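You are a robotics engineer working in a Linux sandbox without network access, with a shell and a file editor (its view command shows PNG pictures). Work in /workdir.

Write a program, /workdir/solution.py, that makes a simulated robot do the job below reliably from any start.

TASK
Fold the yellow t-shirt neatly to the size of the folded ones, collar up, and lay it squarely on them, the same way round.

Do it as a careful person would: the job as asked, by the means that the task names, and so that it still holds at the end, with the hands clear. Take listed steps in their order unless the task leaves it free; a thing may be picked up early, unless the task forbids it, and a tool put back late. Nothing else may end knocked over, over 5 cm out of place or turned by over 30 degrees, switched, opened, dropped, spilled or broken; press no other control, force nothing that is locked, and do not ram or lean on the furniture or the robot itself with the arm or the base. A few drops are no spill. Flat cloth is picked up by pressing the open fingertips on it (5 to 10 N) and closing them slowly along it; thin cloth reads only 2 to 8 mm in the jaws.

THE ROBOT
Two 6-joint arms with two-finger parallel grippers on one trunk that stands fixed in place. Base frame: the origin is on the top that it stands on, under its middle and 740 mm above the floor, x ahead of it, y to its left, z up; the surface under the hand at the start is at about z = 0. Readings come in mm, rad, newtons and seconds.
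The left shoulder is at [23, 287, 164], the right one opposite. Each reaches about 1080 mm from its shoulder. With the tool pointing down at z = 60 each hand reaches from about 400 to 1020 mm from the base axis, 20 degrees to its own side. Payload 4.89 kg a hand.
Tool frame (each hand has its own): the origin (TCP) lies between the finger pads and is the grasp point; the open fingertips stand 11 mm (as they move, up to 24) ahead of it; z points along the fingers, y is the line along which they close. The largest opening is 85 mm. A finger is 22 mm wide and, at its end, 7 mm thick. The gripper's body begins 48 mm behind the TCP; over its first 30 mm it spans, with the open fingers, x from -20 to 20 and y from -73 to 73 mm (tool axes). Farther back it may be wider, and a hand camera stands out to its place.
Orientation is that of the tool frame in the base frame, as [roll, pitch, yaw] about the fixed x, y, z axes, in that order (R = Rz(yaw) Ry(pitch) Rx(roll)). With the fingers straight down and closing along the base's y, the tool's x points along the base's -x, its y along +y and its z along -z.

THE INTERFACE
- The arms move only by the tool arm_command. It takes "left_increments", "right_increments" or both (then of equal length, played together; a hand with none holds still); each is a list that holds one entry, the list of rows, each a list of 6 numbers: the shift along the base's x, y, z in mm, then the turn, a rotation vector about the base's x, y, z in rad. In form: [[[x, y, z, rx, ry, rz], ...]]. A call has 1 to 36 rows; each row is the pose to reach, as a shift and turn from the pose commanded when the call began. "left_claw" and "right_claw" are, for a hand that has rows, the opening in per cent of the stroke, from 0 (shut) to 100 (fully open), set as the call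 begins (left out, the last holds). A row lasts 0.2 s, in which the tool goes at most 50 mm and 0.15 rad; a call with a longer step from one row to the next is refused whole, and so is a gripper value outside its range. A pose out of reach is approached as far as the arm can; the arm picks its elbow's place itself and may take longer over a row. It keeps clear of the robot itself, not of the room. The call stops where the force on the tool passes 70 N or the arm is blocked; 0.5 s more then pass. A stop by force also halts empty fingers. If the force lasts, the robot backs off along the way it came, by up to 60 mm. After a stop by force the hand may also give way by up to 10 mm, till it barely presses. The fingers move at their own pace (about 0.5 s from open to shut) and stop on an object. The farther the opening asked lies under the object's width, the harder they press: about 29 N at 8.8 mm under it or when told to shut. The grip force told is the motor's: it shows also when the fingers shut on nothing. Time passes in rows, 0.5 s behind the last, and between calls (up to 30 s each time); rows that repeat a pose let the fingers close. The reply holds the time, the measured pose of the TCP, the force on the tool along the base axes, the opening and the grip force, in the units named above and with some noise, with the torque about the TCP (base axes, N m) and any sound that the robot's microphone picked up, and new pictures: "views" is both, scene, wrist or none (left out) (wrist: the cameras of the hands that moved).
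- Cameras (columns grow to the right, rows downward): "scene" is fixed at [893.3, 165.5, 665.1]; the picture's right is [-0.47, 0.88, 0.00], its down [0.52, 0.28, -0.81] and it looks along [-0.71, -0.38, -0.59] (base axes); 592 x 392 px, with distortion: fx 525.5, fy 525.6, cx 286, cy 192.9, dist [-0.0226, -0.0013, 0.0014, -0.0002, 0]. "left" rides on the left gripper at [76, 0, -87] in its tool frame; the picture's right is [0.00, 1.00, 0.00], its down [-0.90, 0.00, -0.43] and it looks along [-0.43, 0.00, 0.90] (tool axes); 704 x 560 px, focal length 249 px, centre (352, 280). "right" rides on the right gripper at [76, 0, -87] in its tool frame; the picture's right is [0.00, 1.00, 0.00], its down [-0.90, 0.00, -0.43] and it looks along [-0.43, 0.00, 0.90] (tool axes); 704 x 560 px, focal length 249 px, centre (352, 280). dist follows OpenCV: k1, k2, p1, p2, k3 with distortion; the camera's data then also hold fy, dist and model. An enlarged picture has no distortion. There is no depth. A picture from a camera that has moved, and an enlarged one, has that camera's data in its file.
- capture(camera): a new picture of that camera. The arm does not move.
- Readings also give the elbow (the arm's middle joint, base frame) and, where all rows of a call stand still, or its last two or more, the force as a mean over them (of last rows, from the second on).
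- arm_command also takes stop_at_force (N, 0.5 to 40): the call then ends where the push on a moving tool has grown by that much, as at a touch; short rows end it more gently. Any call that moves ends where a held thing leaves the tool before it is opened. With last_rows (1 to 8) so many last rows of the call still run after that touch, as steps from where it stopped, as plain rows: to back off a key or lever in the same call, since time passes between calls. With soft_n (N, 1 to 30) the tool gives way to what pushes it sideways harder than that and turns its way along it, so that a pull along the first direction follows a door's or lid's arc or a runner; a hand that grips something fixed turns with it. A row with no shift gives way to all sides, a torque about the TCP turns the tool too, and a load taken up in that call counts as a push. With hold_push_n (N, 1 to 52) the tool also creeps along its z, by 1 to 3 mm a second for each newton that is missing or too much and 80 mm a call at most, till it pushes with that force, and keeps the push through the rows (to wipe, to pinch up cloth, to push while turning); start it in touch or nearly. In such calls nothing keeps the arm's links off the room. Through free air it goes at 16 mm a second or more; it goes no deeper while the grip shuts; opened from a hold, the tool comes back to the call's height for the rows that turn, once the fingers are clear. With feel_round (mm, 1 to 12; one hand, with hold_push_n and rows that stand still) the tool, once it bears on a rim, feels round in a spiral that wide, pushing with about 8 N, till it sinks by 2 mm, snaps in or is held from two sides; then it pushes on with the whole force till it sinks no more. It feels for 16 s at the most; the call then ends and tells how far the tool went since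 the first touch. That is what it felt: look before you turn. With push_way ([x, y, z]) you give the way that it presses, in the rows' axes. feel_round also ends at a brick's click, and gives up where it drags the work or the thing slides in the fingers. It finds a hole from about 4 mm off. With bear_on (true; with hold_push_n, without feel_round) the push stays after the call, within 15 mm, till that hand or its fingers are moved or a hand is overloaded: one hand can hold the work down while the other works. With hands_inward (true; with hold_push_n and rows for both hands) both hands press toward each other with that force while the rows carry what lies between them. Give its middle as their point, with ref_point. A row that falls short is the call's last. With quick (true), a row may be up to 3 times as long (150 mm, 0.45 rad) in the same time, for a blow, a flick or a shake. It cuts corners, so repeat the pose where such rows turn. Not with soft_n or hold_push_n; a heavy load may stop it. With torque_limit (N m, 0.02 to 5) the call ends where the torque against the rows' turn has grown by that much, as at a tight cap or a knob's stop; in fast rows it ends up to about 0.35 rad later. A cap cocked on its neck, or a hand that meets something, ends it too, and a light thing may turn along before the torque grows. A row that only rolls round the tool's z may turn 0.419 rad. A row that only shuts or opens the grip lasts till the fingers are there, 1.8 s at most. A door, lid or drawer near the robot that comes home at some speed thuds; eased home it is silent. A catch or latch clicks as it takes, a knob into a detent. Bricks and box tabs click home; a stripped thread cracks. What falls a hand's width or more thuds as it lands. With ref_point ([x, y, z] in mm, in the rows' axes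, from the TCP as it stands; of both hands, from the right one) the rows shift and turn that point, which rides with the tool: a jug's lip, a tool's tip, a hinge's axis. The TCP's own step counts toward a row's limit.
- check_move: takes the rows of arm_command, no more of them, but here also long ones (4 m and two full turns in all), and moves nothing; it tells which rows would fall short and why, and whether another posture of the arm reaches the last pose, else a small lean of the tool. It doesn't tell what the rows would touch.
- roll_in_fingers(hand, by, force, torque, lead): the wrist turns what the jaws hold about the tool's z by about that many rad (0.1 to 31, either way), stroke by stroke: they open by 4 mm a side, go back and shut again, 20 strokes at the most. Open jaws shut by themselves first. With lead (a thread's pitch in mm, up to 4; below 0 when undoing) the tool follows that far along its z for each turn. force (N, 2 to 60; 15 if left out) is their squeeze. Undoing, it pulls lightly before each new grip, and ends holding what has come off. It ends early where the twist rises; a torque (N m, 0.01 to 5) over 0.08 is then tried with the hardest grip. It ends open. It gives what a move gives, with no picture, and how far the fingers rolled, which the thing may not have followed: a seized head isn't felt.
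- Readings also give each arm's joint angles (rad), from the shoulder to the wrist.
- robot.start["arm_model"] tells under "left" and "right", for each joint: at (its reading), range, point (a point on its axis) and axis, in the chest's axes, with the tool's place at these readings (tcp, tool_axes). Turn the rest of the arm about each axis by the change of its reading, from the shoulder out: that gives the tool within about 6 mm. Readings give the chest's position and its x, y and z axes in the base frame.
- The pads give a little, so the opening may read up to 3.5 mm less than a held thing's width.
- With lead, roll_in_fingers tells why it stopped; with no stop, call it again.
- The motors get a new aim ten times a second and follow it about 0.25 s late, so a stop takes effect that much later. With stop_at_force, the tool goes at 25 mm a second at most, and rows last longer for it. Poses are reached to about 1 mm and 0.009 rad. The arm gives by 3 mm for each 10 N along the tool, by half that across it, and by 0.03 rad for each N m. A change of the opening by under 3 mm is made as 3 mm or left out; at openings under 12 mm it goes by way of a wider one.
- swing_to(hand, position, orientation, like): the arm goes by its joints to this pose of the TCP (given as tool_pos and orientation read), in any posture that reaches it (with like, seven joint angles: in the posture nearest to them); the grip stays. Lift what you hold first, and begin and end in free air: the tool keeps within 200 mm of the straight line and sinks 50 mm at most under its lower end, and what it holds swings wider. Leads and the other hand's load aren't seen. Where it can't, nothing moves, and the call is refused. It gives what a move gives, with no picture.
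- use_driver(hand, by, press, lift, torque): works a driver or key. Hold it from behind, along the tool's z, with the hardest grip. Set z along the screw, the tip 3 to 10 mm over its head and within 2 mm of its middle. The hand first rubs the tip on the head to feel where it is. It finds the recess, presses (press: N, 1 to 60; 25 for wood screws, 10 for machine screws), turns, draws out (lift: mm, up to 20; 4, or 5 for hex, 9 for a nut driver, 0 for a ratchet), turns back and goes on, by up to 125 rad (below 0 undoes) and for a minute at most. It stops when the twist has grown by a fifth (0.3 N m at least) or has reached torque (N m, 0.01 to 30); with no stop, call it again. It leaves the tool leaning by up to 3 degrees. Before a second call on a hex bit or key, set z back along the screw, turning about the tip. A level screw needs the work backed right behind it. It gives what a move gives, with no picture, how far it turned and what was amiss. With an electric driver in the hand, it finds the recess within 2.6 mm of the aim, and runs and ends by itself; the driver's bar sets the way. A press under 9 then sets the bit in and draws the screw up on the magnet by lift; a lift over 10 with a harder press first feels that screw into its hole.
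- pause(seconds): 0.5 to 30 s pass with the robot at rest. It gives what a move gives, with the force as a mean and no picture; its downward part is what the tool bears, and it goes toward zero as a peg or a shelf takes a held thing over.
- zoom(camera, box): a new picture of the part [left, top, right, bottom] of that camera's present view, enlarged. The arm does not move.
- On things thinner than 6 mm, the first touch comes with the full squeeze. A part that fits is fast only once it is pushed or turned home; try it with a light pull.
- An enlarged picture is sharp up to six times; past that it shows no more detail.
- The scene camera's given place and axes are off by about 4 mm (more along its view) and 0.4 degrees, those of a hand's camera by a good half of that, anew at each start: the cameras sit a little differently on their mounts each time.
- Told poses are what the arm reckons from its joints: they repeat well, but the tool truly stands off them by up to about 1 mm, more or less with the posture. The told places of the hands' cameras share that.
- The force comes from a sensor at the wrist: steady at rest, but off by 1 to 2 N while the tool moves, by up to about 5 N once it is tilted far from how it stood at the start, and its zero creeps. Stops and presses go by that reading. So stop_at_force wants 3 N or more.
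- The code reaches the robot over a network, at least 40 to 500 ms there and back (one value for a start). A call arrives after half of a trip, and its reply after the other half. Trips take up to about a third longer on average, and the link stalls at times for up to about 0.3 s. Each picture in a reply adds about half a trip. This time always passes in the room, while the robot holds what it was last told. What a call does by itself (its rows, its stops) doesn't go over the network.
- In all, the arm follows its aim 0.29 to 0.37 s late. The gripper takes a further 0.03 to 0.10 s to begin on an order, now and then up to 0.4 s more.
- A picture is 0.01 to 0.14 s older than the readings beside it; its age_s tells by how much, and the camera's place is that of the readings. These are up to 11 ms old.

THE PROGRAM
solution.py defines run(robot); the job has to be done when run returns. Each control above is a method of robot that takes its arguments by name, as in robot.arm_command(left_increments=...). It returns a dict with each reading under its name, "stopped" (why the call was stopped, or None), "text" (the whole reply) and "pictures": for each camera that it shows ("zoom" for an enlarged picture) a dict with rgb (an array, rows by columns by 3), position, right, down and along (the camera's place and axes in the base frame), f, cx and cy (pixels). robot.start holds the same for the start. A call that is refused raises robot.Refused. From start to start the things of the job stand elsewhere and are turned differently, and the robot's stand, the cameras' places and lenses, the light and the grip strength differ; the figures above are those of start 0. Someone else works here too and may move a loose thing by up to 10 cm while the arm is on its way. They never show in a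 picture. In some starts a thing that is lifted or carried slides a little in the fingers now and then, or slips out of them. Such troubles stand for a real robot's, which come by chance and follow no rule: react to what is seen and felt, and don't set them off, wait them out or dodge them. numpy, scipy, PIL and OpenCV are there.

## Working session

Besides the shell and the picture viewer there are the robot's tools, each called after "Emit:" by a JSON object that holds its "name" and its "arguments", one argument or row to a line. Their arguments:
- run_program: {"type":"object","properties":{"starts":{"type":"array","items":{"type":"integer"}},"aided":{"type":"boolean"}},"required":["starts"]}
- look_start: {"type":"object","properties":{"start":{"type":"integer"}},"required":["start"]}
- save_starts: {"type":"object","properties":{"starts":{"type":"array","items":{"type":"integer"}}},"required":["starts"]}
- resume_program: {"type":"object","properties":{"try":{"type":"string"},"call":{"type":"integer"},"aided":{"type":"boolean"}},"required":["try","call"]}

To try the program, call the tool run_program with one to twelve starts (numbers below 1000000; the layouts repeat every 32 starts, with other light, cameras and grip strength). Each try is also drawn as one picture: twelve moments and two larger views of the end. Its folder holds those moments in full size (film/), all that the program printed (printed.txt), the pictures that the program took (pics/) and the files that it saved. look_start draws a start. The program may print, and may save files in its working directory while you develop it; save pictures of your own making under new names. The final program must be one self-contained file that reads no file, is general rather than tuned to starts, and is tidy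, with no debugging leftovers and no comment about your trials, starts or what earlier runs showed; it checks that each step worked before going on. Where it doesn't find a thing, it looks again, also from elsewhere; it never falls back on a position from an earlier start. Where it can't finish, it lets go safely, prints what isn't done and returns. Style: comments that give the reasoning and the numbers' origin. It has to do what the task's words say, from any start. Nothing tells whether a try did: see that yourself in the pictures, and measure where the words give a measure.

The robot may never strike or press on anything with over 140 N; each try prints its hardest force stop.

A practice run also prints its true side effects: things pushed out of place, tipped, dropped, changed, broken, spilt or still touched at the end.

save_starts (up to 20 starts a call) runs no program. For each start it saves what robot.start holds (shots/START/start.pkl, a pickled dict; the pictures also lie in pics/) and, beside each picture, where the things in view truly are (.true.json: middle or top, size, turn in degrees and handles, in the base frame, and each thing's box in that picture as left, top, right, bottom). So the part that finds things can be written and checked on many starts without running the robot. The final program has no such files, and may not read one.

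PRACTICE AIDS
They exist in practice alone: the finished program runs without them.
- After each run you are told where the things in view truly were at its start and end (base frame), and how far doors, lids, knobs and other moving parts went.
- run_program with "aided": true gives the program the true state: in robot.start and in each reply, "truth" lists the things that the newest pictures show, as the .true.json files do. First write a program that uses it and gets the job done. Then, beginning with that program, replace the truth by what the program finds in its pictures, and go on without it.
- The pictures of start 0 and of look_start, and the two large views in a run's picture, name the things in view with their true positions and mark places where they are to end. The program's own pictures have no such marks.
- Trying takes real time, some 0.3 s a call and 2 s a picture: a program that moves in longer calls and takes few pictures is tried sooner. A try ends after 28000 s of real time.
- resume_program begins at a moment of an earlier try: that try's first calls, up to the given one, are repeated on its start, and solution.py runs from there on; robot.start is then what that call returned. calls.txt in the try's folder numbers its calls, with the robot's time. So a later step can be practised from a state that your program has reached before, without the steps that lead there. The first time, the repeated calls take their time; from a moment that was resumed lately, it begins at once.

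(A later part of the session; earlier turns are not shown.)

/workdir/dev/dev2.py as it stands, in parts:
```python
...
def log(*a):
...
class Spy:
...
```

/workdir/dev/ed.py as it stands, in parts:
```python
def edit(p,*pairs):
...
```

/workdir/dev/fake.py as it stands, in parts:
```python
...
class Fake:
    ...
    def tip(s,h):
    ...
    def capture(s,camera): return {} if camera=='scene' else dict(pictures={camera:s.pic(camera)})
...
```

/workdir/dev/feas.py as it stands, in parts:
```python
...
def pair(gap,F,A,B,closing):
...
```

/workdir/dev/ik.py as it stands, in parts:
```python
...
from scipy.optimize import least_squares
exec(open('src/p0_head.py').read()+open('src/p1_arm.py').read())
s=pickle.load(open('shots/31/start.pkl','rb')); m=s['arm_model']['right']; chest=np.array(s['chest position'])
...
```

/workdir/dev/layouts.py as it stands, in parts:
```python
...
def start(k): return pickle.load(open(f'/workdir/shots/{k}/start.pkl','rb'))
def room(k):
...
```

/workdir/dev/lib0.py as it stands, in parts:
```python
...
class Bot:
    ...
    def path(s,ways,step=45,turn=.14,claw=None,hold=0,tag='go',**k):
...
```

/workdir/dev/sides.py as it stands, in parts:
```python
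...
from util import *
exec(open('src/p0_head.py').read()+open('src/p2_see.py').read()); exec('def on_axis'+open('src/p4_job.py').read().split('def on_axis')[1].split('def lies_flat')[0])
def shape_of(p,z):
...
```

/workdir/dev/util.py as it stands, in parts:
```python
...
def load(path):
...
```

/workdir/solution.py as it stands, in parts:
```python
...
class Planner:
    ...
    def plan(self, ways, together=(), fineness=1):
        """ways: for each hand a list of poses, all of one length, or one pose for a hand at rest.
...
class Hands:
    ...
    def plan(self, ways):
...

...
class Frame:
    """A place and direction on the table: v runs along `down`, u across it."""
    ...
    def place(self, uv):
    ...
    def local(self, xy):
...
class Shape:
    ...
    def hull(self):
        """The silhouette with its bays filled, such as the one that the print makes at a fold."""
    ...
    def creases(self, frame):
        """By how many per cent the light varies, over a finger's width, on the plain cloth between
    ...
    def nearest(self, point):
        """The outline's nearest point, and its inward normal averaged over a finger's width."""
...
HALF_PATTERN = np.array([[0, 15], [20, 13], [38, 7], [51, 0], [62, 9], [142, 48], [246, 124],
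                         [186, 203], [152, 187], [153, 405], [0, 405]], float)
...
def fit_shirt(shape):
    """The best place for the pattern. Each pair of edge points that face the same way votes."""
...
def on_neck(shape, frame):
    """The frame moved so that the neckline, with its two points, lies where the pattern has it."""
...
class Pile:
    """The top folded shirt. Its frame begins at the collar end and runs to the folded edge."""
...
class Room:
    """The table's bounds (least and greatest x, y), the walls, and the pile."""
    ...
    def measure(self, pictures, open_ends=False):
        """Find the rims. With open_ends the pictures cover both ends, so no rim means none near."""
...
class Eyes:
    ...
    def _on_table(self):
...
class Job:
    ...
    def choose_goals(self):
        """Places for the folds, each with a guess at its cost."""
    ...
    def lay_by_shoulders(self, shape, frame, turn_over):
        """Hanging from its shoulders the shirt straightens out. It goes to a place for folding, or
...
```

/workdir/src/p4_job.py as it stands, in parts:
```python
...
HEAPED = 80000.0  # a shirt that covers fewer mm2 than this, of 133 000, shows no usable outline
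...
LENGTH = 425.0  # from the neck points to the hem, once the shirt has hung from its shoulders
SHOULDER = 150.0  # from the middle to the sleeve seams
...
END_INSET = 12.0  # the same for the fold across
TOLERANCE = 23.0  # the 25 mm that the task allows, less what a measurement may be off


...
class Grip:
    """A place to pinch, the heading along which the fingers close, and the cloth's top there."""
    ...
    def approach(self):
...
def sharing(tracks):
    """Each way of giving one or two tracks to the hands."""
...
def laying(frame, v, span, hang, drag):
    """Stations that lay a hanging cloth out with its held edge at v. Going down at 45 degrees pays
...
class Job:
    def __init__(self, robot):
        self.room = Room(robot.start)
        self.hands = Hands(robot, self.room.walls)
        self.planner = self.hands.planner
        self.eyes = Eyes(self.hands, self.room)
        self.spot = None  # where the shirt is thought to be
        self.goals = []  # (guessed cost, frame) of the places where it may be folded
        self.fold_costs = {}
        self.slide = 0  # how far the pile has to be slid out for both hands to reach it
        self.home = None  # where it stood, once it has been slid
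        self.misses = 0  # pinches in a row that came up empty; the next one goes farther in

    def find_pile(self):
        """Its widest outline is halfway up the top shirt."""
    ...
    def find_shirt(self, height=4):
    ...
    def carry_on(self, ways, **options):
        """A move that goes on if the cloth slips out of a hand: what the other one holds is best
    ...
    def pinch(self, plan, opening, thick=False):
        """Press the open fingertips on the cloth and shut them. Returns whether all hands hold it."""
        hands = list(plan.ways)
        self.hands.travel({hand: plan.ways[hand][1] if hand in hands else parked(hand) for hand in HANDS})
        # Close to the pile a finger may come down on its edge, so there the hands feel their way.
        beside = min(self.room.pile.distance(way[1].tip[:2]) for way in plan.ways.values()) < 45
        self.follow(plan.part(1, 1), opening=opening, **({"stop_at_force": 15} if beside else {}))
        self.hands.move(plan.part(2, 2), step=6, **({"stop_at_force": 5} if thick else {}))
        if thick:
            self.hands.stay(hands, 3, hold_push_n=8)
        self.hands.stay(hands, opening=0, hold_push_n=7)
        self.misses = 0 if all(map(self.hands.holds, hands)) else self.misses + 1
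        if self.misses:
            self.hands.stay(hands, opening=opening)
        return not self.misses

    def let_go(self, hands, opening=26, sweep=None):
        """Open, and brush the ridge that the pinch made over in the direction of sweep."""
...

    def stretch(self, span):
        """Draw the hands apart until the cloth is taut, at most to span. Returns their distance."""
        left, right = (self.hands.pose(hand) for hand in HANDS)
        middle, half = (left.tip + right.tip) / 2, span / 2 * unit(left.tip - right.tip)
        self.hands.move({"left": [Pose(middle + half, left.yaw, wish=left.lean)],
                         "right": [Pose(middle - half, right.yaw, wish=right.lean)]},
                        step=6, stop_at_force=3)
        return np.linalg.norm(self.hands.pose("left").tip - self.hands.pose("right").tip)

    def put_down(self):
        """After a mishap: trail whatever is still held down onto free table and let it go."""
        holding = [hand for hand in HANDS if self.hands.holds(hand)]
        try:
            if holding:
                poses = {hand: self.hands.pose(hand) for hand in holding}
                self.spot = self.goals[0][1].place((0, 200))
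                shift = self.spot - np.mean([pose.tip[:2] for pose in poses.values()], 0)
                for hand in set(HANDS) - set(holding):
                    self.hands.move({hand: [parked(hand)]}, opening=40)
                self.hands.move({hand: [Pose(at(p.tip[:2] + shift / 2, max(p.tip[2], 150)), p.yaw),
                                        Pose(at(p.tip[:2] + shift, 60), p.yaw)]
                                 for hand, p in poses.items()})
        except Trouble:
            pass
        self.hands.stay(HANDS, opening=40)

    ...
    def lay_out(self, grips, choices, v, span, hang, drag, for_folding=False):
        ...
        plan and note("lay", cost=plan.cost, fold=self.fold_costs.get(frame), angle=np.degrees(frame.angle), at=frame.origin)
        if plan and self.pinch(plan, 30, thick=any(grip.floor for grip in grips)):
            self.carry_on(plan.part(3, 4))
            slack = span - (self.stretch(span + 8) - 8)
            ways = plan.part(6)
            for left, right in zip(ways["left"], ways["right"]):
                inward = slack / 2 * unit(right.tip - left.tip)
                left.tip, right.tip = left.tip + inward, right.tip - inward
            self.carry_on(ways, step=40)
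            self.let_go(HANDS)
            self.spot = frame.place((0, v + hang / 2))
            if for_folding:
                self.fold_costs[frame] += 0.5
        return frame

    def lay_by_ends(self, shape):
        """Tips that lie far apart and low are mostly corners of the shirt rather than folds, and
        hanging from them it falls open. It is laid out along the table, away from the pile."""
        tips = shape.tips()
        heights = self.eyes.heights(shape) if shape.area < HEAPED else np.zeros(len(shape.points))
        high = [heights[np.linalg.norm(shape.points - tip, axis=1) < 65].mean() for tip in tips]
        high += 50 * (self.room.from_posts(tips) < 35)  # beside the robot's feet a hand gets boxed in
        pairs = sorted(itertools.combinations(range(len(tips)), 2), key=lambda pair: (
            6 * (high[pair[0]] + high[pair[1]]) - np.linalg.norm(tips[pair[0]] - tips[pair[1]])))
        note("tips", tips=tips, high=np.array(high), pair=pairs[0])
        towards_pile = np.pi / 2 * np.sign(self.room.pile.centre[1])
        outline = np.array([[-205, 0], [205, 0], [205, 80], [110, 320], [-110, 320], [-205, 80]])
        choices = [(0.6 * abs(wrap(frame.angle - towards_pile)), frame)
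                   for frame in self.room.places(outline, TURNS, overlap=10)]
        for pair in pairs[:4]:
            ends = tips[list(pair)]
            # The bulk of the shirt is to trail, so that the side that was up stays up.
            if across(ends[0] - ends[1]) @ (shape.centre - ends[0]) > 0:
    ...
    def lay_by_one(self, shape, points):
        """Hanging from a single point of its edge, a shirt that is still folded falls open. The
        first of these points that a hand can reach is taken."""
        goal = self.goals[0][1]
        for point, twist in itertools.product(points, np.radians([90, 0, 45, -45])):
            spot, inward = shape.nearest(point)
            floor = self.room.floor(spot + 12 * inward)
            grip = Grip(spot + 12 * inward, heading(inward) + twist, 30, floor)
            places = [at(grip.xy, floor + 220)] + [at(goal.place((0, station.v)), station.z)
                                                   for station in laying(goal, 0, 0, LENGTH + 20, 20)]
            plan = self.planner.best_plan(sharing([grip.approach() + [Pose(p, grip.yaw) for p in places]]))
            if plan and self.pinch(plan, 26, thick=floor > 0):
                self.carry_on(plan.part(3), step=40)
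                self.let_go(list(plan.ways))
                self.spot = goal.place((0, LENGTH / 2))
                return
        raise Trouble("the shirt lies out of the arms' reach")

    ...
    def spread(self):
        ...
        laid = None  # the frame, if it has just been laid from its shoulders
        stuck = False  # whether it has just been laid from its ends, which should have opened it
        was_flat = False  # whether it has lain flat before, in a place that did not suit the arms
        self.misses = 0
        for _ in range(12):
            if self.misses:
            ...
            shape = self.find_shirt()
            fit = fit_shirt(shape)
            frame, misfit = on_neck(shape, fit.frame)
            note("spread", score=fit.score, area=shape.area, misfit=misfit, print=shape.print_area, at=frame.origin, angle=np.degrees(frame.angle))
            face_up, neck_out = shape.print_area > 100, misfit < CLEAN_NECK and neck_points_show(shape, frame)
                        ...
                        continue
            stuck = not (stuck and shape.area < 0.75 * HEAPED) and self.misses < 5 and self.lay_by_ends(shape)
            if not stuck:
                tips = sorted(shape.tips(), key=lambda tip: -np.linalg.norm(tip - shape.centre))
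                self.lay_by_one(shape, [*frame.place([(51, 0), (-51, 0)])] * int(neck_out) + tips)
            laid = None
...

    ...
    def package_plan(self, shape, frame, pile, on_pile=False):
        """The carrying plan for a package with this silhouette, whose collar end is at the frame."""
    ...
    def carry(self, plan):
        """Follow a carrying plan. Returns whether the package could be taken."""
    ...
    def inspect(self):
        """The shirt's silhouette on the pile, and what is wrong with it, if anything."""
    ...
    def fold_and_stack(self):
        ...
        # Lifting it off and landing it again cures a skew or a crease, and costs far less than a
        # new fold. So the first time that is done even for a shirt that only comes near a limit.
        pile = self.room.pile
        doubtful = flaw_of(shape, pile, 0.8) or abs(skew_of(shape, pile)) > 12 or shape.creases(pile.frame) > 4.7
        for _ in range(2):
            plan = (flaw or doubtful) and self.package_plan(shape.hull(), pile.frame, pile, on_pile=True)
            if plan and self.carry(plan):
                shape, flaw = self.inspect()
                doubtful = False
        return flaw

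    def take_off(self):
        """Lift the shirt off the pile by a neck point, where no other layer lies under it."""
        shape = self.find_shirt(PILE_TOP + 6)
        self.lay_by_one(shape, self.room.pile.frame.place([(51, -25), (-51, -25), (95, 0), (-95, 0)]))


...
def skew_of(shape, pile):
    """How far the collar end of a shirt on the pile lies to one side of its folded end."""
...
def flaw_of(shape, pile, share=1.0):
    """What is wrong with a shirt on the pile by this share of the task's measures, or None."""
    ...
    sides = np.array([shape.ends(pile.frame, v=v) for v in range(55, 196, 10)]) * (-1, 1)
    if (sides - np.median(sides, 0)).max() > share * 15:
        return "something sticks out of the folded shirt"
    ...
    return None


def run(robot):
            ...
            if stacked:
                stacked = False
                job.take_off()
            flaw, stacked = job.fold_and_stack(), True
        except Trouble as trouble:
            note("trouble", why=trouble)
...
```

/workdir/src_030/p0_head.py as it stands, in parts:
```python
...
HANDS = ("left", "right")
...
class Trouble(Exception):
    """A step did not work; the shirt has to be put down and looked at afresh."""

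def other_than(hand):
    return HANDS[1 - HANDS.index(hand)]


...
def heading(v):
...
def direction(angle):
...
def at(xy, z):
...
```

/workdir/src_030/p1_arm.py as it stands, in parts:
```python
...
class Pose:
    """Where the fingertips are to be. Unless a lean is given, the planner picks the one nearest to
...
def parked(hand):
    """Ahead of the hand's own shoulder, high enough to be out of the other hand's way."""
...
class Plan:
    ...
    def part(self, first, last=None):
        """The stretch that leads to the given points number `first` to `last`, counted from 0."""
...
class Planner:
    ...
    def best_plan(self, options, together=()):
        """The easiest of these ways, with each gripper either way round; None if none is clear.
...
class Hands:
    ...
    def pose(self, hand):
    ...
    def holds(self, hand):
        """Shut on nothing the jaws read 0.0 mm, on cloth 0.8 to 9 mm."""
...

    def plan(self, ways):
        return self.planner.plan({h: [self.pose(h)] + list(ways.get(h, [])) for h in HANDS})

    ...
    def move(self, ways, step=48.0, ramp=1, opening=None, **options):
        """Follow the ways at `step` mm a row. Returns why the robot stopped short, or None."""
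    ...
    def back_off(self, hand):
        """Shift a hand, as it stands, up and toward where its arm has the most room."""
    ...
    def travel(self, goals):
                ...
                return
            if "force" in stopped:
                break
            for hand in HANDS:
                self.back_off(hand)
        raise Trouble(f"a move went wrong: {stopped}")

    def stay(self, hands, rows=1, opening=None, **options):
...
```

View /workdir/tmp/b.png

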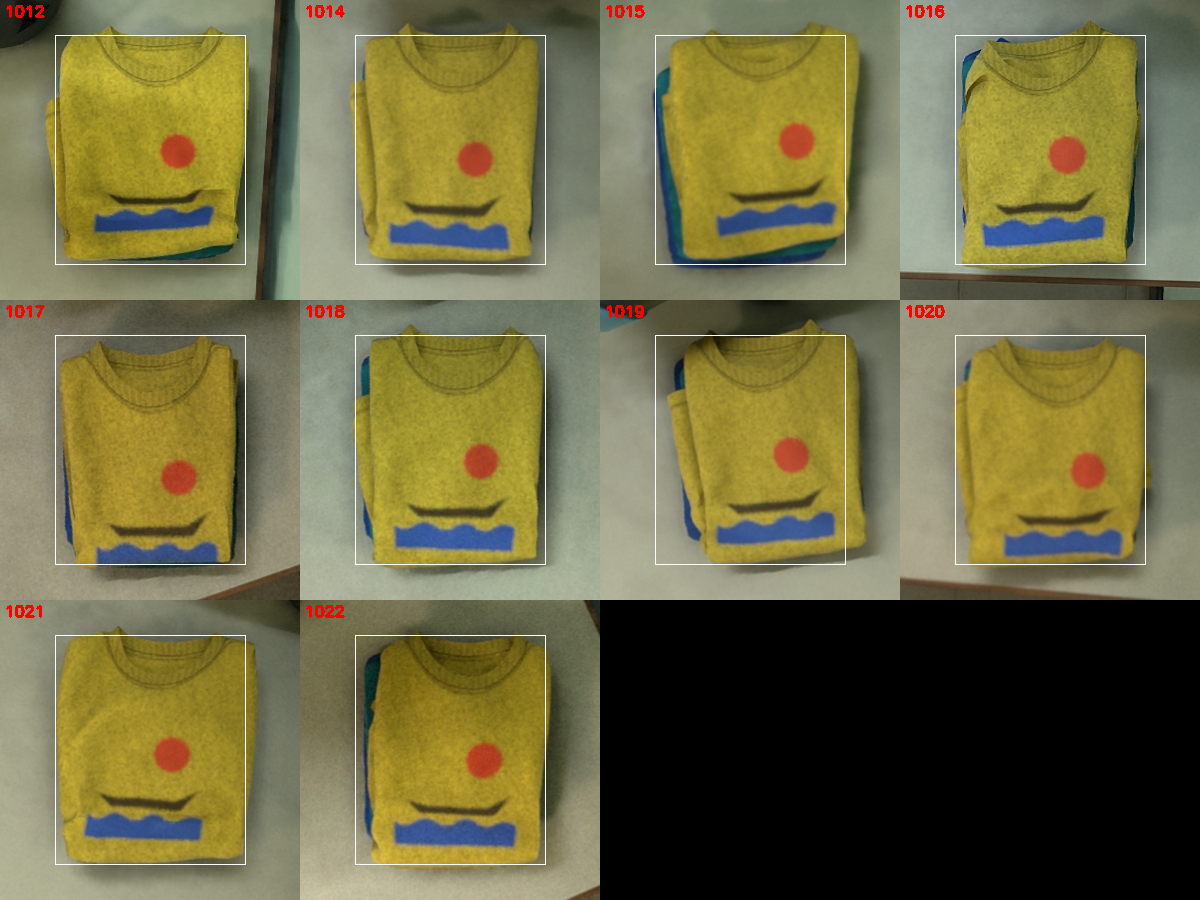

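View /workdir/tmp/a.png

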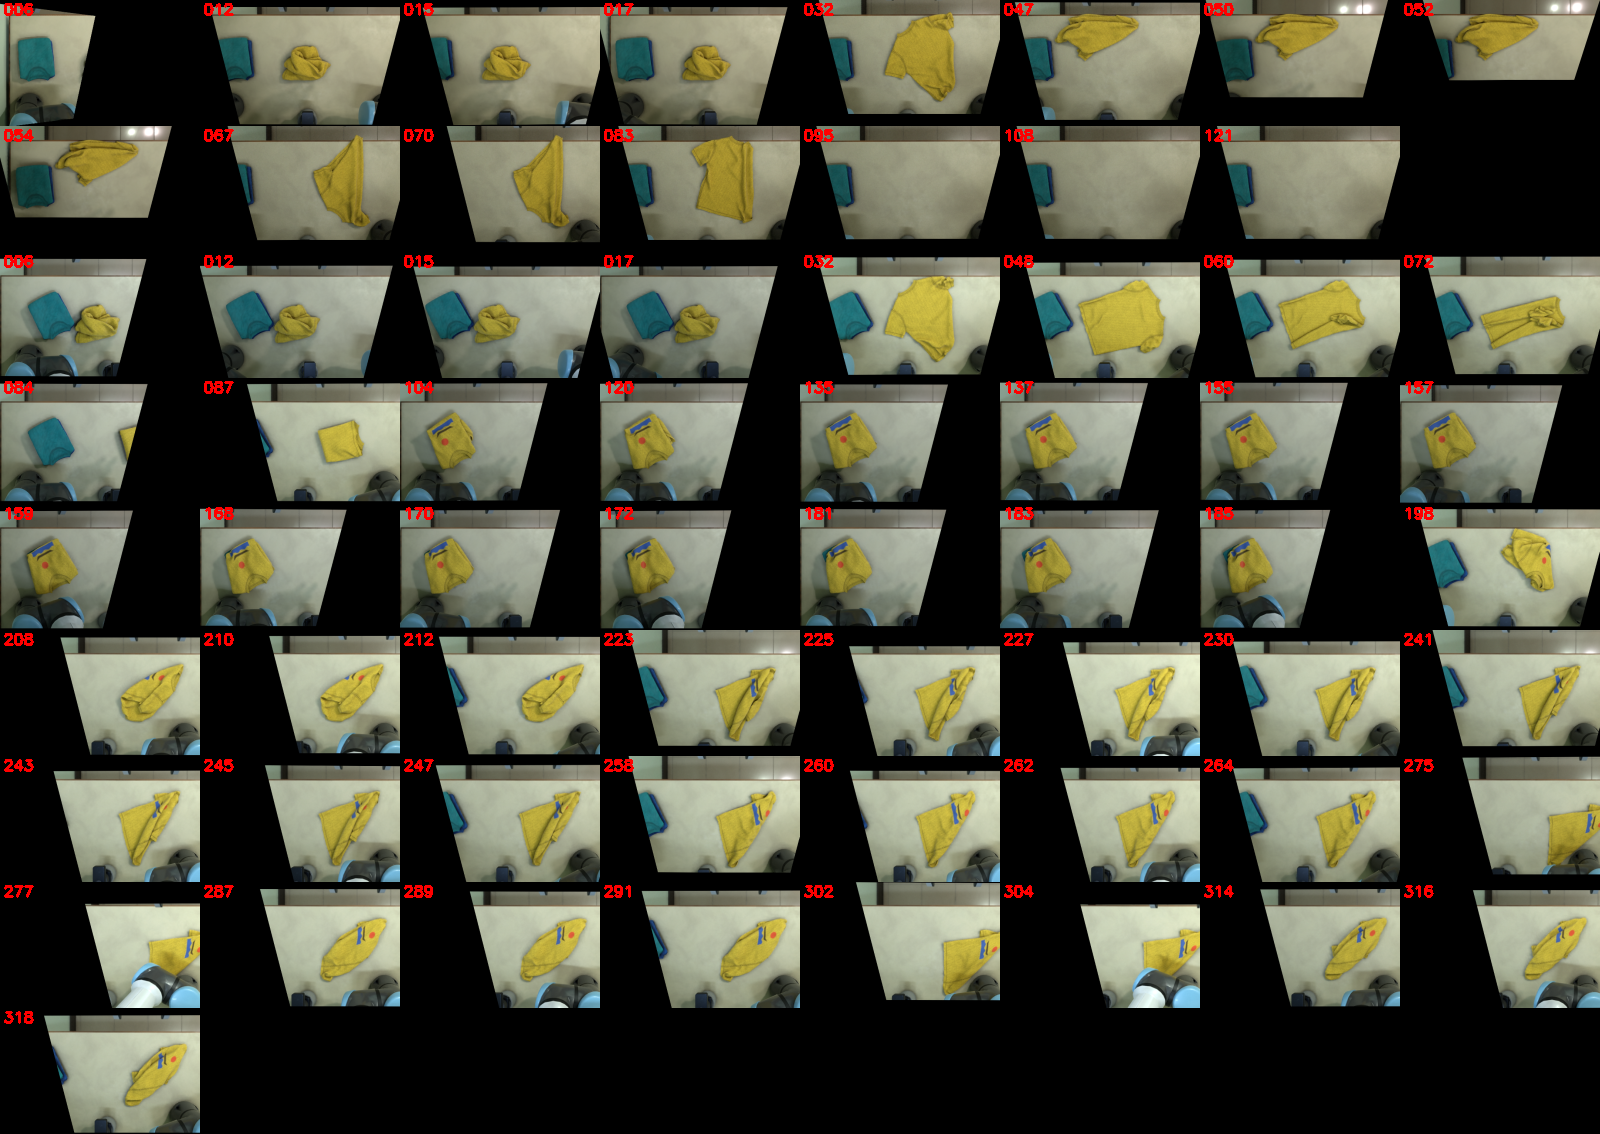

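View /workdir/runs/031_start1013/film.png

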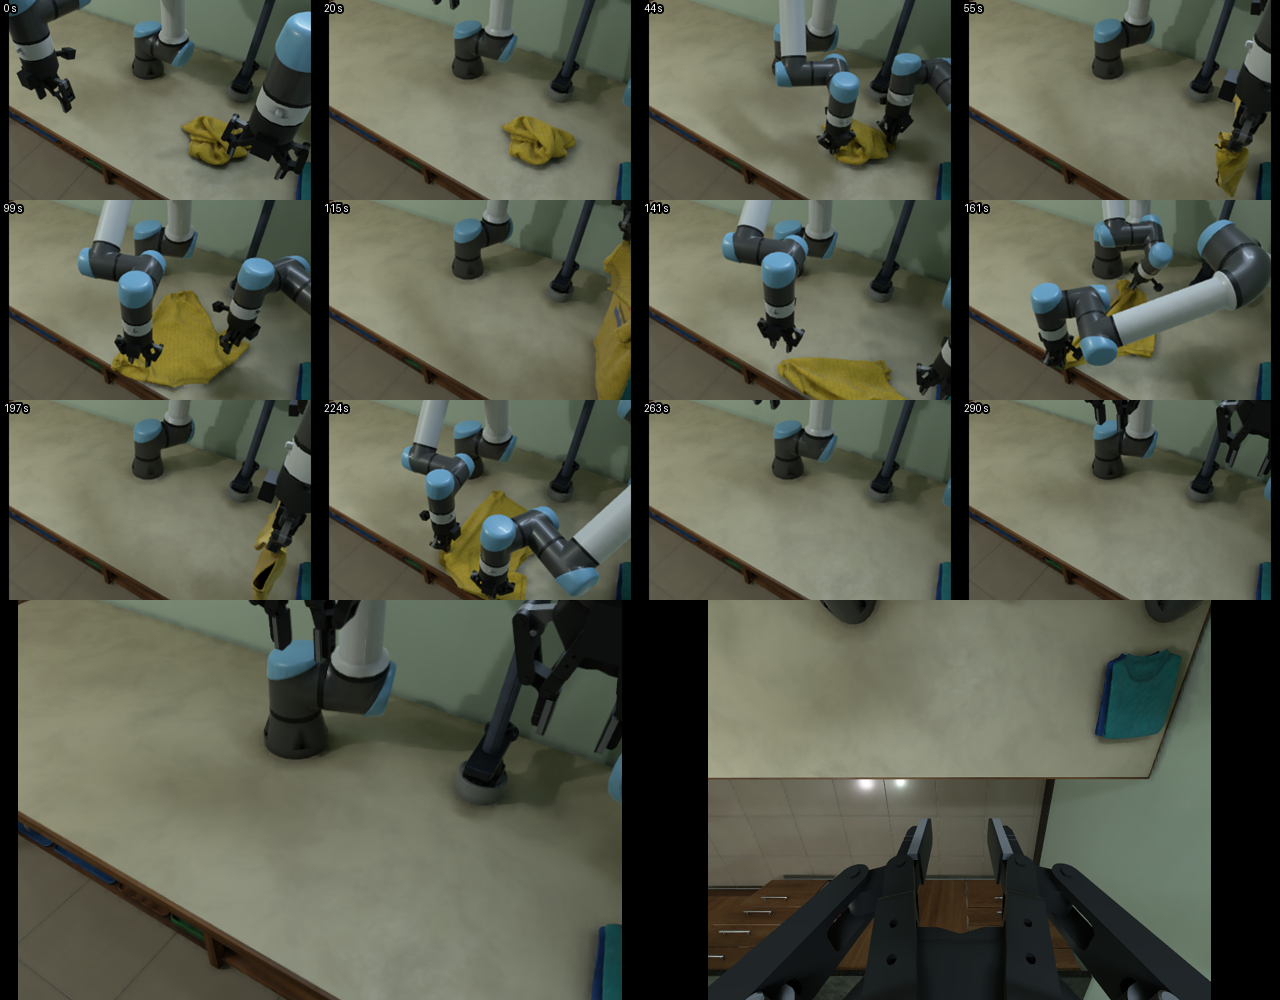

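```bash
cd /workdir; sed -n 28,40p runs/031_start1013/calls.txt | tr '\n' ';'; echo; sed -n 62,80p runs/031_start1013/calls.txt | tr '\n' ';'; echo; sed -n 100,130p runs/031_start1023/calls.txt | tr '\n' ';'; echo; mkdir -p runs/x_start1023/pics; for n in 048 060 072 087 104 120 135; do cp runs/031_start1023/pics/${n}_zoom.* runs/x_start1023/pics/; done; python3 dev/seq.py x 7 1023,289,305,117; rm -r runs/x_start1023; ls runs/031_start1013/film
```

```text
28 108.8 s arm_command;29 114.8 s arm_command;30 116.2 s arm_command;31 120.6 s arm_command;32 122.4 s arm_command;33 127.8 s arm_command;34 128.1 s zoom;35 131.3 s arm_command;36 131.6 s zoom;37 133.7 s arm_command;38 134.0 s zoom;39 136.2 s arm_command;40 136.5 s zoom;
62 209.7 s zoom;63 214.7 s arm_command;64 216.1 s arm_command;65 217.7 s arm_command;66 223.7 s arm_command;67 228.6 s arm_command;68 231.6 s arm_command;69 236.2 s arm_command;70 237.6 s arm_command;71 242.2 s arm_command;72 242.6 s zoom;73 245.3 s arm_command;74 245.6 s capture;75 246.1 s capture;76 249.4 s arm_command;77 249.7 s capture;78 250.1 s capture;79 253.8 s arm_command;80 254.1 s capture;
100 324.8 s arm_command;101 326.2 s arm_command;102 328.2 s arm_command;103 332.6 s arm_command;104 333.0 s zoom;105 334.8 s arm_command;106 335.2 s zoom;107 342.6 s arm_command;108 343.8 s arm_command;109 345.0 s arm_command;110 346.3 s arm_command;111 351.6 s arm_command;112 352.8 s arm_command;113 354.1 s arm_command;114 357.2 s arm_command;115 358.4 s arm_command;116 359.7 s arm_command;117 363.1 s arm_command;118 364.3 s arm_command;119 365.5 s arm_command;120 366.7 s arm_command;121 372.3 s arm_command;122 372.7 s zoom;123 374.7 s arm_command;124 375.1 s zoom;125 377.4 s arm_command;126 377.8 s zoom;127 382.6 s arm_command;128 386.1 s arm_command;129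 388.8 s arm_command;130 390.5 s arm_command;
1023 104 size [210. 239.] off [-21.  -2.   0.   9.] stick 9 skew 12 crease 2.7 None
1023 120 size [241. 231.] off [-15.   5.  37.   7.] stick 18 skew 21 crease 3.6 the shirt is not the size of the others
1023 135 size [234. 228.] off [-15.  10.  30.   9.] stick 15 skew 8 crease 4.1 the shirt is not the size of the others
00_0s.png
01_20s.png
02_44s.png
03_55s.png
04_99s.png
05_115s.png
06_141s.png
07_161s.png
08_197s.png
09_224s.png
10_263s.png
11_290s.png
```

View /workdir/tmp/a.png

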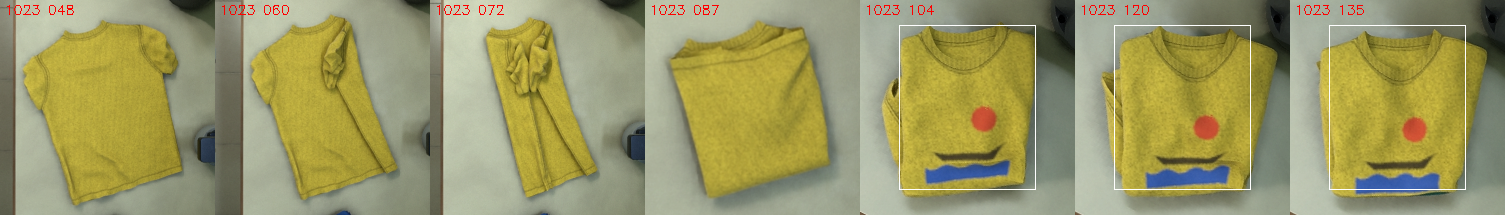

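```bash
cd /workdir; export OMP_NUM_THREADS=1 OPENBLAS_NUM_THREADS=1; cat > tmp/an.py <<'E'
import sys,glob,cv2,numpy as np,time; sys.path.insert(0,'dev')
from util import load
import fake
g={}; exec(open('solution.py').read(),g)
d='runs/031_start1013/pics/'
f=fake.Fake(21,g); f.start['pictures']={h:load(d+'000_'+h) for h in('left','right')}; job=g['Job'](f)
L=sorted(glob.glob(d+'*left.png'))[1:3]; R=sorted(glob.glob(d+'*right.png'))[1:3]
for l,r in zip(L,R): job.room.measure([load(l),load(r)],open_ends=True)
print(job.room.table.ravel())
p=load(d+'006_zoom'); rgb,seen=g['top_view'](p,32); job.room.pile=g['Pile'](g['Shape'](g['largest'](g['teal'](rgb)&seen)))
job.choose_goals()
class Stop(Exception): pass
def pinch(plan,*a,**k):
    for h,w in plan.ways.items():
        print(h,[(w[i].tip.round().astype(int).tolist(),round(np.degrees(w[i].yaw)),np.degrees(w[i].lean).round().astype(int).tolist()) for i in plan.given[3:]])
    job.P=plan; raise Stop
job.pinch=pinch; ims=[]
for n in (sys.argv[1],):
    p=load(d+n+'_zoom'); rgb,seen=g['top_view'](p,4); sh=g['Shape'](g['largest'](g['yellow'](rgb)&seen&job.eyes._on_table()),rgb)
    fit=g['fit_shirt'](sh); fr,mis=g['on_neck'](sh,fit.frame); no=mis<2.8 and g['neck_points_show'](sh,fr); print(n,sh.area,mis,no,np.degrees(fr.angle),fr.origin,sh.print_area)
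    try: job.lay_by_shoulders(sh,fr if no else fit.frame,False)
    except Stop: pass
    im=np.clip(rgb*1.2,0,255).astype(np.uint8)[...,::-1].copy(); c=lambda xy:tuple(((np.array(xy[:2])-g['CORNER'])/2).astype(int)[::-1].tolist())
    for h,col in(('left',(0,0,255)),('right',(255,0,0))):
        w=job.P.ways[h][job.P.given[3]:]
        for a,b in zip(w,w[1:]): cv2.line(im,c(a.tip),c(b.tip),col,1)
        cv2.circle(im,c(w[0].tip),4,col,-1)
    cv2.imwrite(f'tmp/p{n}.png',im[60:400,260:720][::-1,::-1])
E
python3 tmp/an.py 032 > tmp/o1.txt & python3 tmp/an.py 083 > tmp/o2.txt; wait; cat tmp/o1.txt tmp/o2.txt; python3 - <<'E'
import cv2,numpy as np
a=[cv2.imread(f'tmp/p{n}.png') for n in('032','083')]+[cv2.resize(cv2.imread('runs/031_start1013/film/05_115s.png'),(512,340))]
cv2.imwrite('tmp/a.png',np.hstack(a))
E
```

```text
[-220. -900.  554.  522.]
032 119996.0 1.1388272000866888 True 224.28900422107444 [489.15936368  13.61603487] 0.0
left [([346, 76, 3], 70, [0, 0]), ([346, 76, 130], 70, [0, 0]), ([397, 227, 381], -48, [0, 0]), ([407, 230, 381], -48, [0, 0]), ([457, 44, 193], -48, [0, 0]), ([505, -133, 75], -48, [0, 0]), ([510, -152, 10], -48, [0, 0])]
right [([542, -136, 3], 17, [0, 0]), ([542, -136, 130], 17, [0, 0]), ([118, 153, 381], -101, [8, 14]), ([108, 150, 381], -101, [8, 14]), ([158, -36, 193], -101, [0, 0]), ([205, -213, 75], -101, [-8, 14]), ([210, -233, 10], -101, [-8, 14])]
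[-220. -900.  554.  522.]
083 118584.0 2.007125796130763 True 166.83870680652066 [ 569.30872126 -177.78145048] 0.0
left [([547, -23, 3], 12, [0, 0]), ([547, -23, 130], 12, [0, 0]), ([513, 162, 381], -76, [0, 0]), ([556, 150, 381], -76, [0, 0]), ([506, -36, 193], -76, [0, 0]), ([459, -213, 75], -76, [0, 0]), ([454, -233, 10], -76, [0, 0])]
right [([483, -233, 3], 86, [0, 0]), ([483, -233, 130], 86, [0, 0]), ([300, 219, 381], -2, [7, -4]), ([257, 230, 381], -2, [8, 0]), ([207, 44, 193], -2, [0, 0]), ([160, -133, 75], -2, [-4, 7]), ([154, -152, 10], -2, [-4, 7])]
```

View /workdir/tmp/a.png

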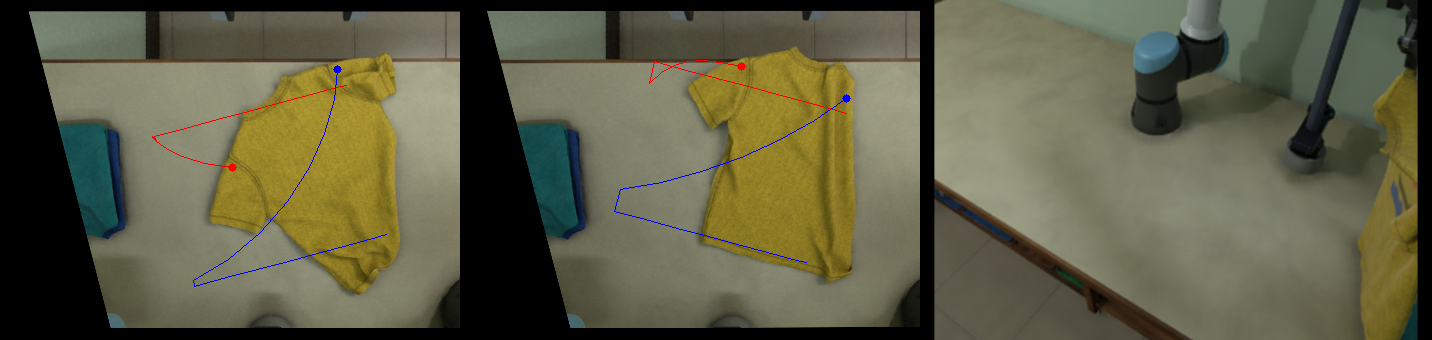

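```bash
cd /workdir; export OMP_NUM_THREADS=1 OPENBLAS_NUM_THREADS=1; cp -r src src_031; cat > tmp/e.py <<'E'
import sys; sys.path.insert(0,'dev')
from ed import edit
edit('src/p4_job.py',
('''TOLERANCE = 23.0  # the 25 mm that the task allows, less what a measurement may be off
''','''TOLERANCE, STICK_OUT = 25.0, 15.0  # what the task allows, in mm
'''),
('''> share * 15:''','''> share * STICK_OUT:'''),
('''        self.misses = 0  # pinches in a row that came up empty; the next one goes farther in
''','''        self.misses = 0  # pinches in a row that came up empty; the next one goes farther in
        self.released = []  # where the hands last let go
'''),
('''        self.hands.stay(hands, opening=opening)
        if sweep is not None:
''','''        self.hands.stay(hands, opening=opening)
        self.released = [self.hands.pose(hand).tip[:2] for hand in hands]
        if sweep is not None:
'''),
('''    def stretch(self, span):
''','''    def just_held(self, point):
        return any(np.linalg.norm(point - xy) < 70 for xy in self.released)

    def trail(self, hand, stations):
        """Lay out what is left in one hand midway between the two hands' tracks. From its own
        track, which may run along the rim, the shirt could slide off the table."""
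        other = other_than(hand)
        empty, yaw = self.hands.pose(other), self.hands.pose(hand).yaw
        self.hands.move({other: [Pose(at(empty.tip, max(empty.tip[2], 150)), empty.yaw), parked(other)]})
        self.carry_on({hand: [Pose(at(s.frame.place((0, s.v)), s.z), yaw) for s in stations]}, step=40)

    def stretch(self, span):
'''),
('''            self.carry_on(ways, step=40)
            self.let_go(HANDS)
''','''            if len(self.hands.holding()) == 2:
                self.carry_on(ways, step=40)
            if len(self.hands.holding()) == 1:
                self.trail(*self.hands.holding(), laying(frame, v, span, hang, drag))
            self.let_go(HANDS)
'''),
('''        holding = [hand for hand in HANDS if self.hands.holds(hand)]
        try:
''','''        holding = self.hands.holding()
        try:
'''),
('''    def lay_by_ends(self, shape):
''','''    def lay_by_ends(self, shape, other_ends):
'''),
('''away from the pile."""
        tips = shape.tips()
''','''away from the pile.
        other_ends: whether to pass over the pair that the hands have just let go."""
        tips = shape.tips()
'''),
('''            6 * (high[pair[0]] + high[pair[1]]) - np.linalg.norm(tips[pair[0]] - tips[pair[1]])))
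''','''            other_ends and all(map(self.just_held, tips[list(pair)])),
            6 * (high[pair[0]] + high[pair[1]]) - np.linalg.norm(tips[pair[0]] - tips[pair[1]])))
'''),
('''        for point, twist in itertools.product(points, np.radians([90, 0, 45, -45])):
            spot, inward = shape.nearest(point)
            floor = self.room.floor(spot + 12 * inward)
            grip = Grip(spot + 12 * inward, heading(inward) + twist, 30, floor)
            places = [at(grip.xy, floor + 220)] + [at(goal.place((0, station.v)), station.z)
                                                   for station in laying(goal, 0, 0, LENGTH + 20, 20)]
            plan = self.planner.best_plan(sharing([grip.approach() + [Pose(p, grip.yaw) for p in places]]))
            if plan and self.pinch(plan, 26, thick=floor > 0):
                self.carry_on(plan.part(3), step=40)
''','''        track = [at(goal.place((0, station.v)), station.z) for station in laying(goal, 0, 0, LENGTH + 20, 20)]
        for point in points:
            spot, inward = shape.nearest(point)
            xy = spot + 12 * inward
            floor = self.room.floor(xy)
            grips = (Grip(xy, heading(inward) + twist, 30, floor) for twist in np.radians([90, 0, 45, -45]))
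            ways = (grip.approach() + [Pose(p, grip.yaw) for p in [at(xy, floor + 220), *track]] for grip in grips)
            plan = next(filter(None, (self.planner.best_plan(sharing([way])) for way in ways)), None)
            try:
                taken = plan and self.pinch(plan, 26, thick=floor > 0)
            except Barred:
                continue
            if taken:
                self.carry_on(plan.part(3), step=40)
'''),
('''        self.misses = 0
        for _ in range(12):''','''        self.misses, last_area = 0, 0
        for _ in range(12):'''),
('''            fit = fit_shirt(shape)
            frame, misfit = on_neck(shape, fit.frame)
''','''            no_gain, last_area = shape.area < 1.1 * last_area and not self.misses, shape.area
            fit = fit_shirt(shape)
            frame, misfit = on_neck(shape, fit.frame)
'''),
('''            stuck = not (stuck and shape.area < 0.75 * HEAPED) and self.misses < 5 and self.lay_by_ends(shape)
            if not stuck:
                tips = sorted(shape.tips(), key=lambda tip: -np.linalg.norm(tip - shape.centre))
''','''            # A hold that brought no more of the shirt to light would only bring the same again.
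            tangled = stuck and shape.area < 0.75 * HEAPED
            stuck = not tangled and self.misses < 5 and self.lay_by_ends(shape, other_ends=stuck and no_gain)
            if not stuck:
                tips = sorted(shape.tips(), key=lambda tip: (self.just_held(tip), -np.linalg.norm(tip - shape.centre)))
'''),
('''        # new fold. So the first time that is done even for a shirt that only comes near a limit.
        pile = self.room.pile
        doubtful = flaw_of(shape, pile, 0.8) or abs(skew_of(shape, pile)) > 12 or shape.creases(pile.frame) > 4.7
        for _ in range(2):
            plan = (flaw or doubtful) and self.package_plan(shape.hull(), pile.frame, pile, on_pile=True)
            if plan and self.carry(plan):
                shape, flaw = self.inspect()
                doubtful = False
        return flaw
''','''        # new fold. So the first time that is done even for a shirt that only comes near a limit,
        # unless it is wide already: hanging once more widens it by 10 to 30 mm.
        pile = self.room.pile
        doubtful = flaw_of(shape, pile, 0.78) or abs(skew_of(shape, pile)) > 13 or shape.creases(pile.frame) > 4.7
        for _ in range(2):
            width = np.ptp(pile.frame.local(shape.outline)[:, 0]) - 4
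            worth = (flaw and width < pile.width + TOLERANCE) or (doubtful and width < pile.width + 6)
            plan = worth and self.package_plan(shape.hull(), pile.frame, pile, on_pile=True)
            if plan and self.carry(plan):
                shape, flaw = self.inspect()
                doubtful = False
        return flaw
'''),
('''                stacked = False
                job.take_off()
''','''                job.take_off()
                stacked = False
'''),
('''        self.lay_by_one(shape, self.room.pile.frame.place([(51, -25), (-51, -25), (95, 0), (-95, 0)]))
''','''        if self.room.floor(shape.centre):
            self.lay_by_one(shape, self.room.pile.frame.place([(51, -25), (-51, -25), (95, 0), (-95, 0)]))
'''))
edit('src/p0_head.py',
('''def other_than(hand):''','''class Barred(Trouble):
    """The empty hands could not get to a place, without having touched anything."""


def other_than(hand):'''))
edit('src/p1_arm.py',
('''            if "force" in stopped:
                break
            for hand in HANDS:
                self.back_off(hand)
        raise Trouble(f"a move went wrong: {stopped}")
''','''            if "force" in stopped:
                raise Trouble(f"a move went wrong: {stopped}")
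            for hand in HANDS:
                self.back_off(hand)
        raise Barred(f"a move went wrong: {stopped}")
'''),
('''    def plan(self, ways):
        return self.planner.plan({h: [self.pose(h)]''','''    def holding(self):
        return [hand for hand in HANDS if self.holds(hand)]

    def plan(self, ways):
        return self.planner.plan({h: [self.pose(h)]'''))
E
python3 tmp/e.py; python3 dev/build.py final; awk 'length>120{print FILENAME":"FNR": "$0}' solution.py; python3 dev/build.py
cat >> solution.py <<'E'

def run(robot):
    import traceback
    r=robot.start; log({k:r[k] for k in r if 'opening' in k or 'tool_pos' in k or 'force' in k or k=='stopped'})
    print({k:r[k] for k in r if 'opening' in k or 'tool_pos' in k or k=='stopped'})
    rb=Spy(robot); rb.start=dict(r); rb.start.setdefault('arm_model',ARM); rb.start.setdefault('chest position',CHEST)
    Room.measure=lambda *a,**k: None; rb.start['pictures']={'left':None,'right':None}
    job=Job(rb); job.room.table[:]=[[-220,-900],[554,522]]; job.room.walls[:]=[[-220,-900],[2000,522]]
    P=Pile.__new__(Pile); P.width,P.length=189,229; P.centre=np.array([317,385.]); P.frame=Frame(P.centre-114.5*direction(.087),.087); job.room.pile=P
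    rb.capture(camera='scene'); rb.capture(camera='right')
    try:
        print('holding',job.hands.holding()); v=np.interp(SHOULDER,*HALF_PATTERN[:7].T)
        frame=Frame(np.array([360,-192.5])-v*direction(np.radians(105)),np.radians(105))
        job.trail('left',laying(frame,v,310,LENGTH-v-25,30)); job.let_go(HANDS); job.spot=frame.place((0,200)); job.find_shirt()
    except Exception: print(traceback.format_exc())
E
python3 - <<'E'
import pickle
s=pickle.load(open('/workdir/shots/21/start.pkl','rb'))
import numpy as np,json
f=lambda o: o.tolist() if hasattr(o,'tolist') else o
open('/workdir/solution.py','a').write('\nARM='+json.dumps(s['arm_model'],default=f)+'\nCHEST='+json.dumps(s['chest position'],default=f)+'\n')
compile(open('/workdir/solution.py').read(),'s','exec')
E
```

```text
built 1699 lines
built 1807 lines
```

Emit:
{"name": "resume_program", "arguments": {
  "try": "031_start1013",
  "call": 30
}}

```text
start 1013: the program crashed; ended at 116 s after 0 calls; force stops 0; side effects: child tee is still touched; picture: runs/032_start1013/film.png
truly, at the start (base frame, mm): yellow t-shirt middle [284.0, 16.0, 26.0], its own corners (two of the hem, then the upper outer ends) [[268.0, 27.0, 1.0], [287.0, -37.0, 1.0], [300.0, -77.0, 5.0], [238.0, 104.0, 1.0]], the middle of its top edge [256.0, -95.0, 1.0], 24% lying open; folded teal t-shirt middle [317.0, 385.0, 31.0], turned 95.0 degrees; folded blue t-shirt middle [305.0, 377.0, 10.0], turned 92.0 degrees
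truly, at the end (base frame, mm): yellow t-shirt middle [437.0, 259.0, 161.0], its own corners (two of the hem, then the upper outer ends) [[391.0, 274.0, 2.0], [481.0, 332.0, 41.0], [441.0, 223.0, 292.0], [408.0, 235.0, 4.0]], the middle of its top edge [423.0, 193.0, 252.0], 12% lying open; folded teal t-shirt middle [317.0, 385.0, 31.0], turned 95.0 degrees; folded blue t-shirt middle [305.0, 377.0, 10.0], turned 92.0 degrees
>", line 88, in _run_code
          ~~~~~~~~~~~~~~^^^^^^^^^^^^^^^
  File "<frozen runpy>", line 294, in run_path
  File "<frozen runpy>", line 98, in _run_module_code
  File "<frozen runpy>", line 88, in _run_code
  File "solution.py", line 1824, in <module>
    ARM={"left": {"at": [0.27943, 0.13579, 0.0, 1.64305, 1.78024, 1.57045, 0.27873], "range": [[-2.96706, 2.96706], [-1.65806, 1.95477], [0.0, 0.0], [0.03491, 2.86234], [-1.15192, 4.76475], [-2.96706, 2.96706], [-3.05433, 3.05433]], "point": [[60.0, 420.0, 0.0], [21.9, 287.4, 0.0], [21.9, 287.4, 0.0], [113.3, 397.4, 421.1], [482.0, 291.6, 340.2], [447.0, 169.5, 340.2], [543.2, 141.9, 240.3]], "axis": [[0.0, 0.0, -1.0], [0.2758, 0.9612, 0.0], [0.0, 0.0, 0.0], [0.2758, 0.9612, 0.0], [-0.2758, -0.9612, 0.0], [0.9612, -0.2758, 0.0015], [-0.0013, 0.0007, 1.0]], "slides": [false, false, false, false, false, false, false], "tcp": [543.4, 141.8, 98.3], "tool_axes": [[-1.0, 0.0007, -0.0013], [0.0007, 1.0, -0.0007], [0.0013, -0.0007, -1.0]]}, "right": {"at": [-0.02548, 0.06737, 0.0, 1.69471, 1.76278, 1.57062, -0.02496], "range": [[-2.96706, 2.96706], [-1.65806, 1.95477], [0.0, 0.0], [0.03491, 2.86234], [-1.15192, 4.76475], [-2.96706, 2.96706], [-3.05433, 3.05433]], "point": [[60.0, -420.0, 0.0], [63.5, -282.0, 0.0], [63.5, -282.0, 0.0], [88.8, -413.7, 424.1], [473.5, -423.5, 349.5], [476.7, -296.6, 349.5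], [576.8, -299.1, 249.6]], "axis": [[0.0, 0.0, 1.0], [0.0255, 0.9997, 0.0], [0.0, 0.0, 0.0], [0.0255, 0.9997, 0.0], [-0.0255, -0.9997, 0.0], [-0.9997, 0.0255, -0.0007], [0.0007, 0.0001, -1.0]], "slides": [false, false, false, false, false, false, false], "tcp": [576.9, -299.1, 107.5], "tool_axes": [[-1.0, 0.0005, -0.0007], [0.0005, 1.0, 0.0001], [0.0007, 0.0001, -1.0]]}}
                                                                                                                                                                                                                                                                                                                                                                                                                                                                                                                                                                                              ^^^^^
NameError: name 'false' is not defined. Did you mean: 'False'?
```

```bash
cd /workdir; sed -i 's/^ARM=/false=False\nARM=/' solution.py
```

```text
(no output)
```

Emit:
{"name": "resume_program", "arguments": {
  "try": "031_start1013",
  "call": 30
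}}

```text
start 1013: the program ran to its end; ended at 134 s after 7 calls; force stops 0; side effects: none; picture: runs/033_start1013/film.png
truly, at the start (base frame, mm): yellow t-shirt middle [284.0, 16.0, 26.0], its own corners (two of the hem, then the upper outer ends) [[268.0, 27.0, 1.0], [287.0, -37.0, 1.0], [300.0, -77.0, 5.0], [238.0, 104.0, 1.0]], the middle of its top edge [256.0, -95.0, 1.0], 24% lying open; folded teal t-shirt middle [317.0, 385.0, 31.0], turned 95.0 degrees; folded blue t-shirt middle [305.0, 377.0, 10.0], turned 92.0 degrees
truly, at the end (base frame, mm): yellow t-shirt middle [287.0, 13.0, 14.0], its own corners (two of the hem, then the upper outer ends) [[335.0, 238.0, 3.0], [342.0, 123.0, 10.0], [354.0, -111.0, 1.0], [202.0, 117.0, 1.0]], the middle of its top edge [246.0, -128.0, 2.0], 39% lying open; folded teal t-shirt middle [317.0, 385.0, 31.0], turned 95.0 degrees; folded blue t-shirt middle [305.0, 377.0, 10.0], turned 92.0 degrees
{'stopped': 'stopped in row 3 (right hand): the held thing left the tool; the commanded pose is now the measured one', 'left_tool_pos': [409.9, 232.1, 402.4], 'left_opening': 3.6, 'right_tool_pos': [110.1, 145.0, 401.1], 'right_opening': 0.0}
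holding ['left']
```

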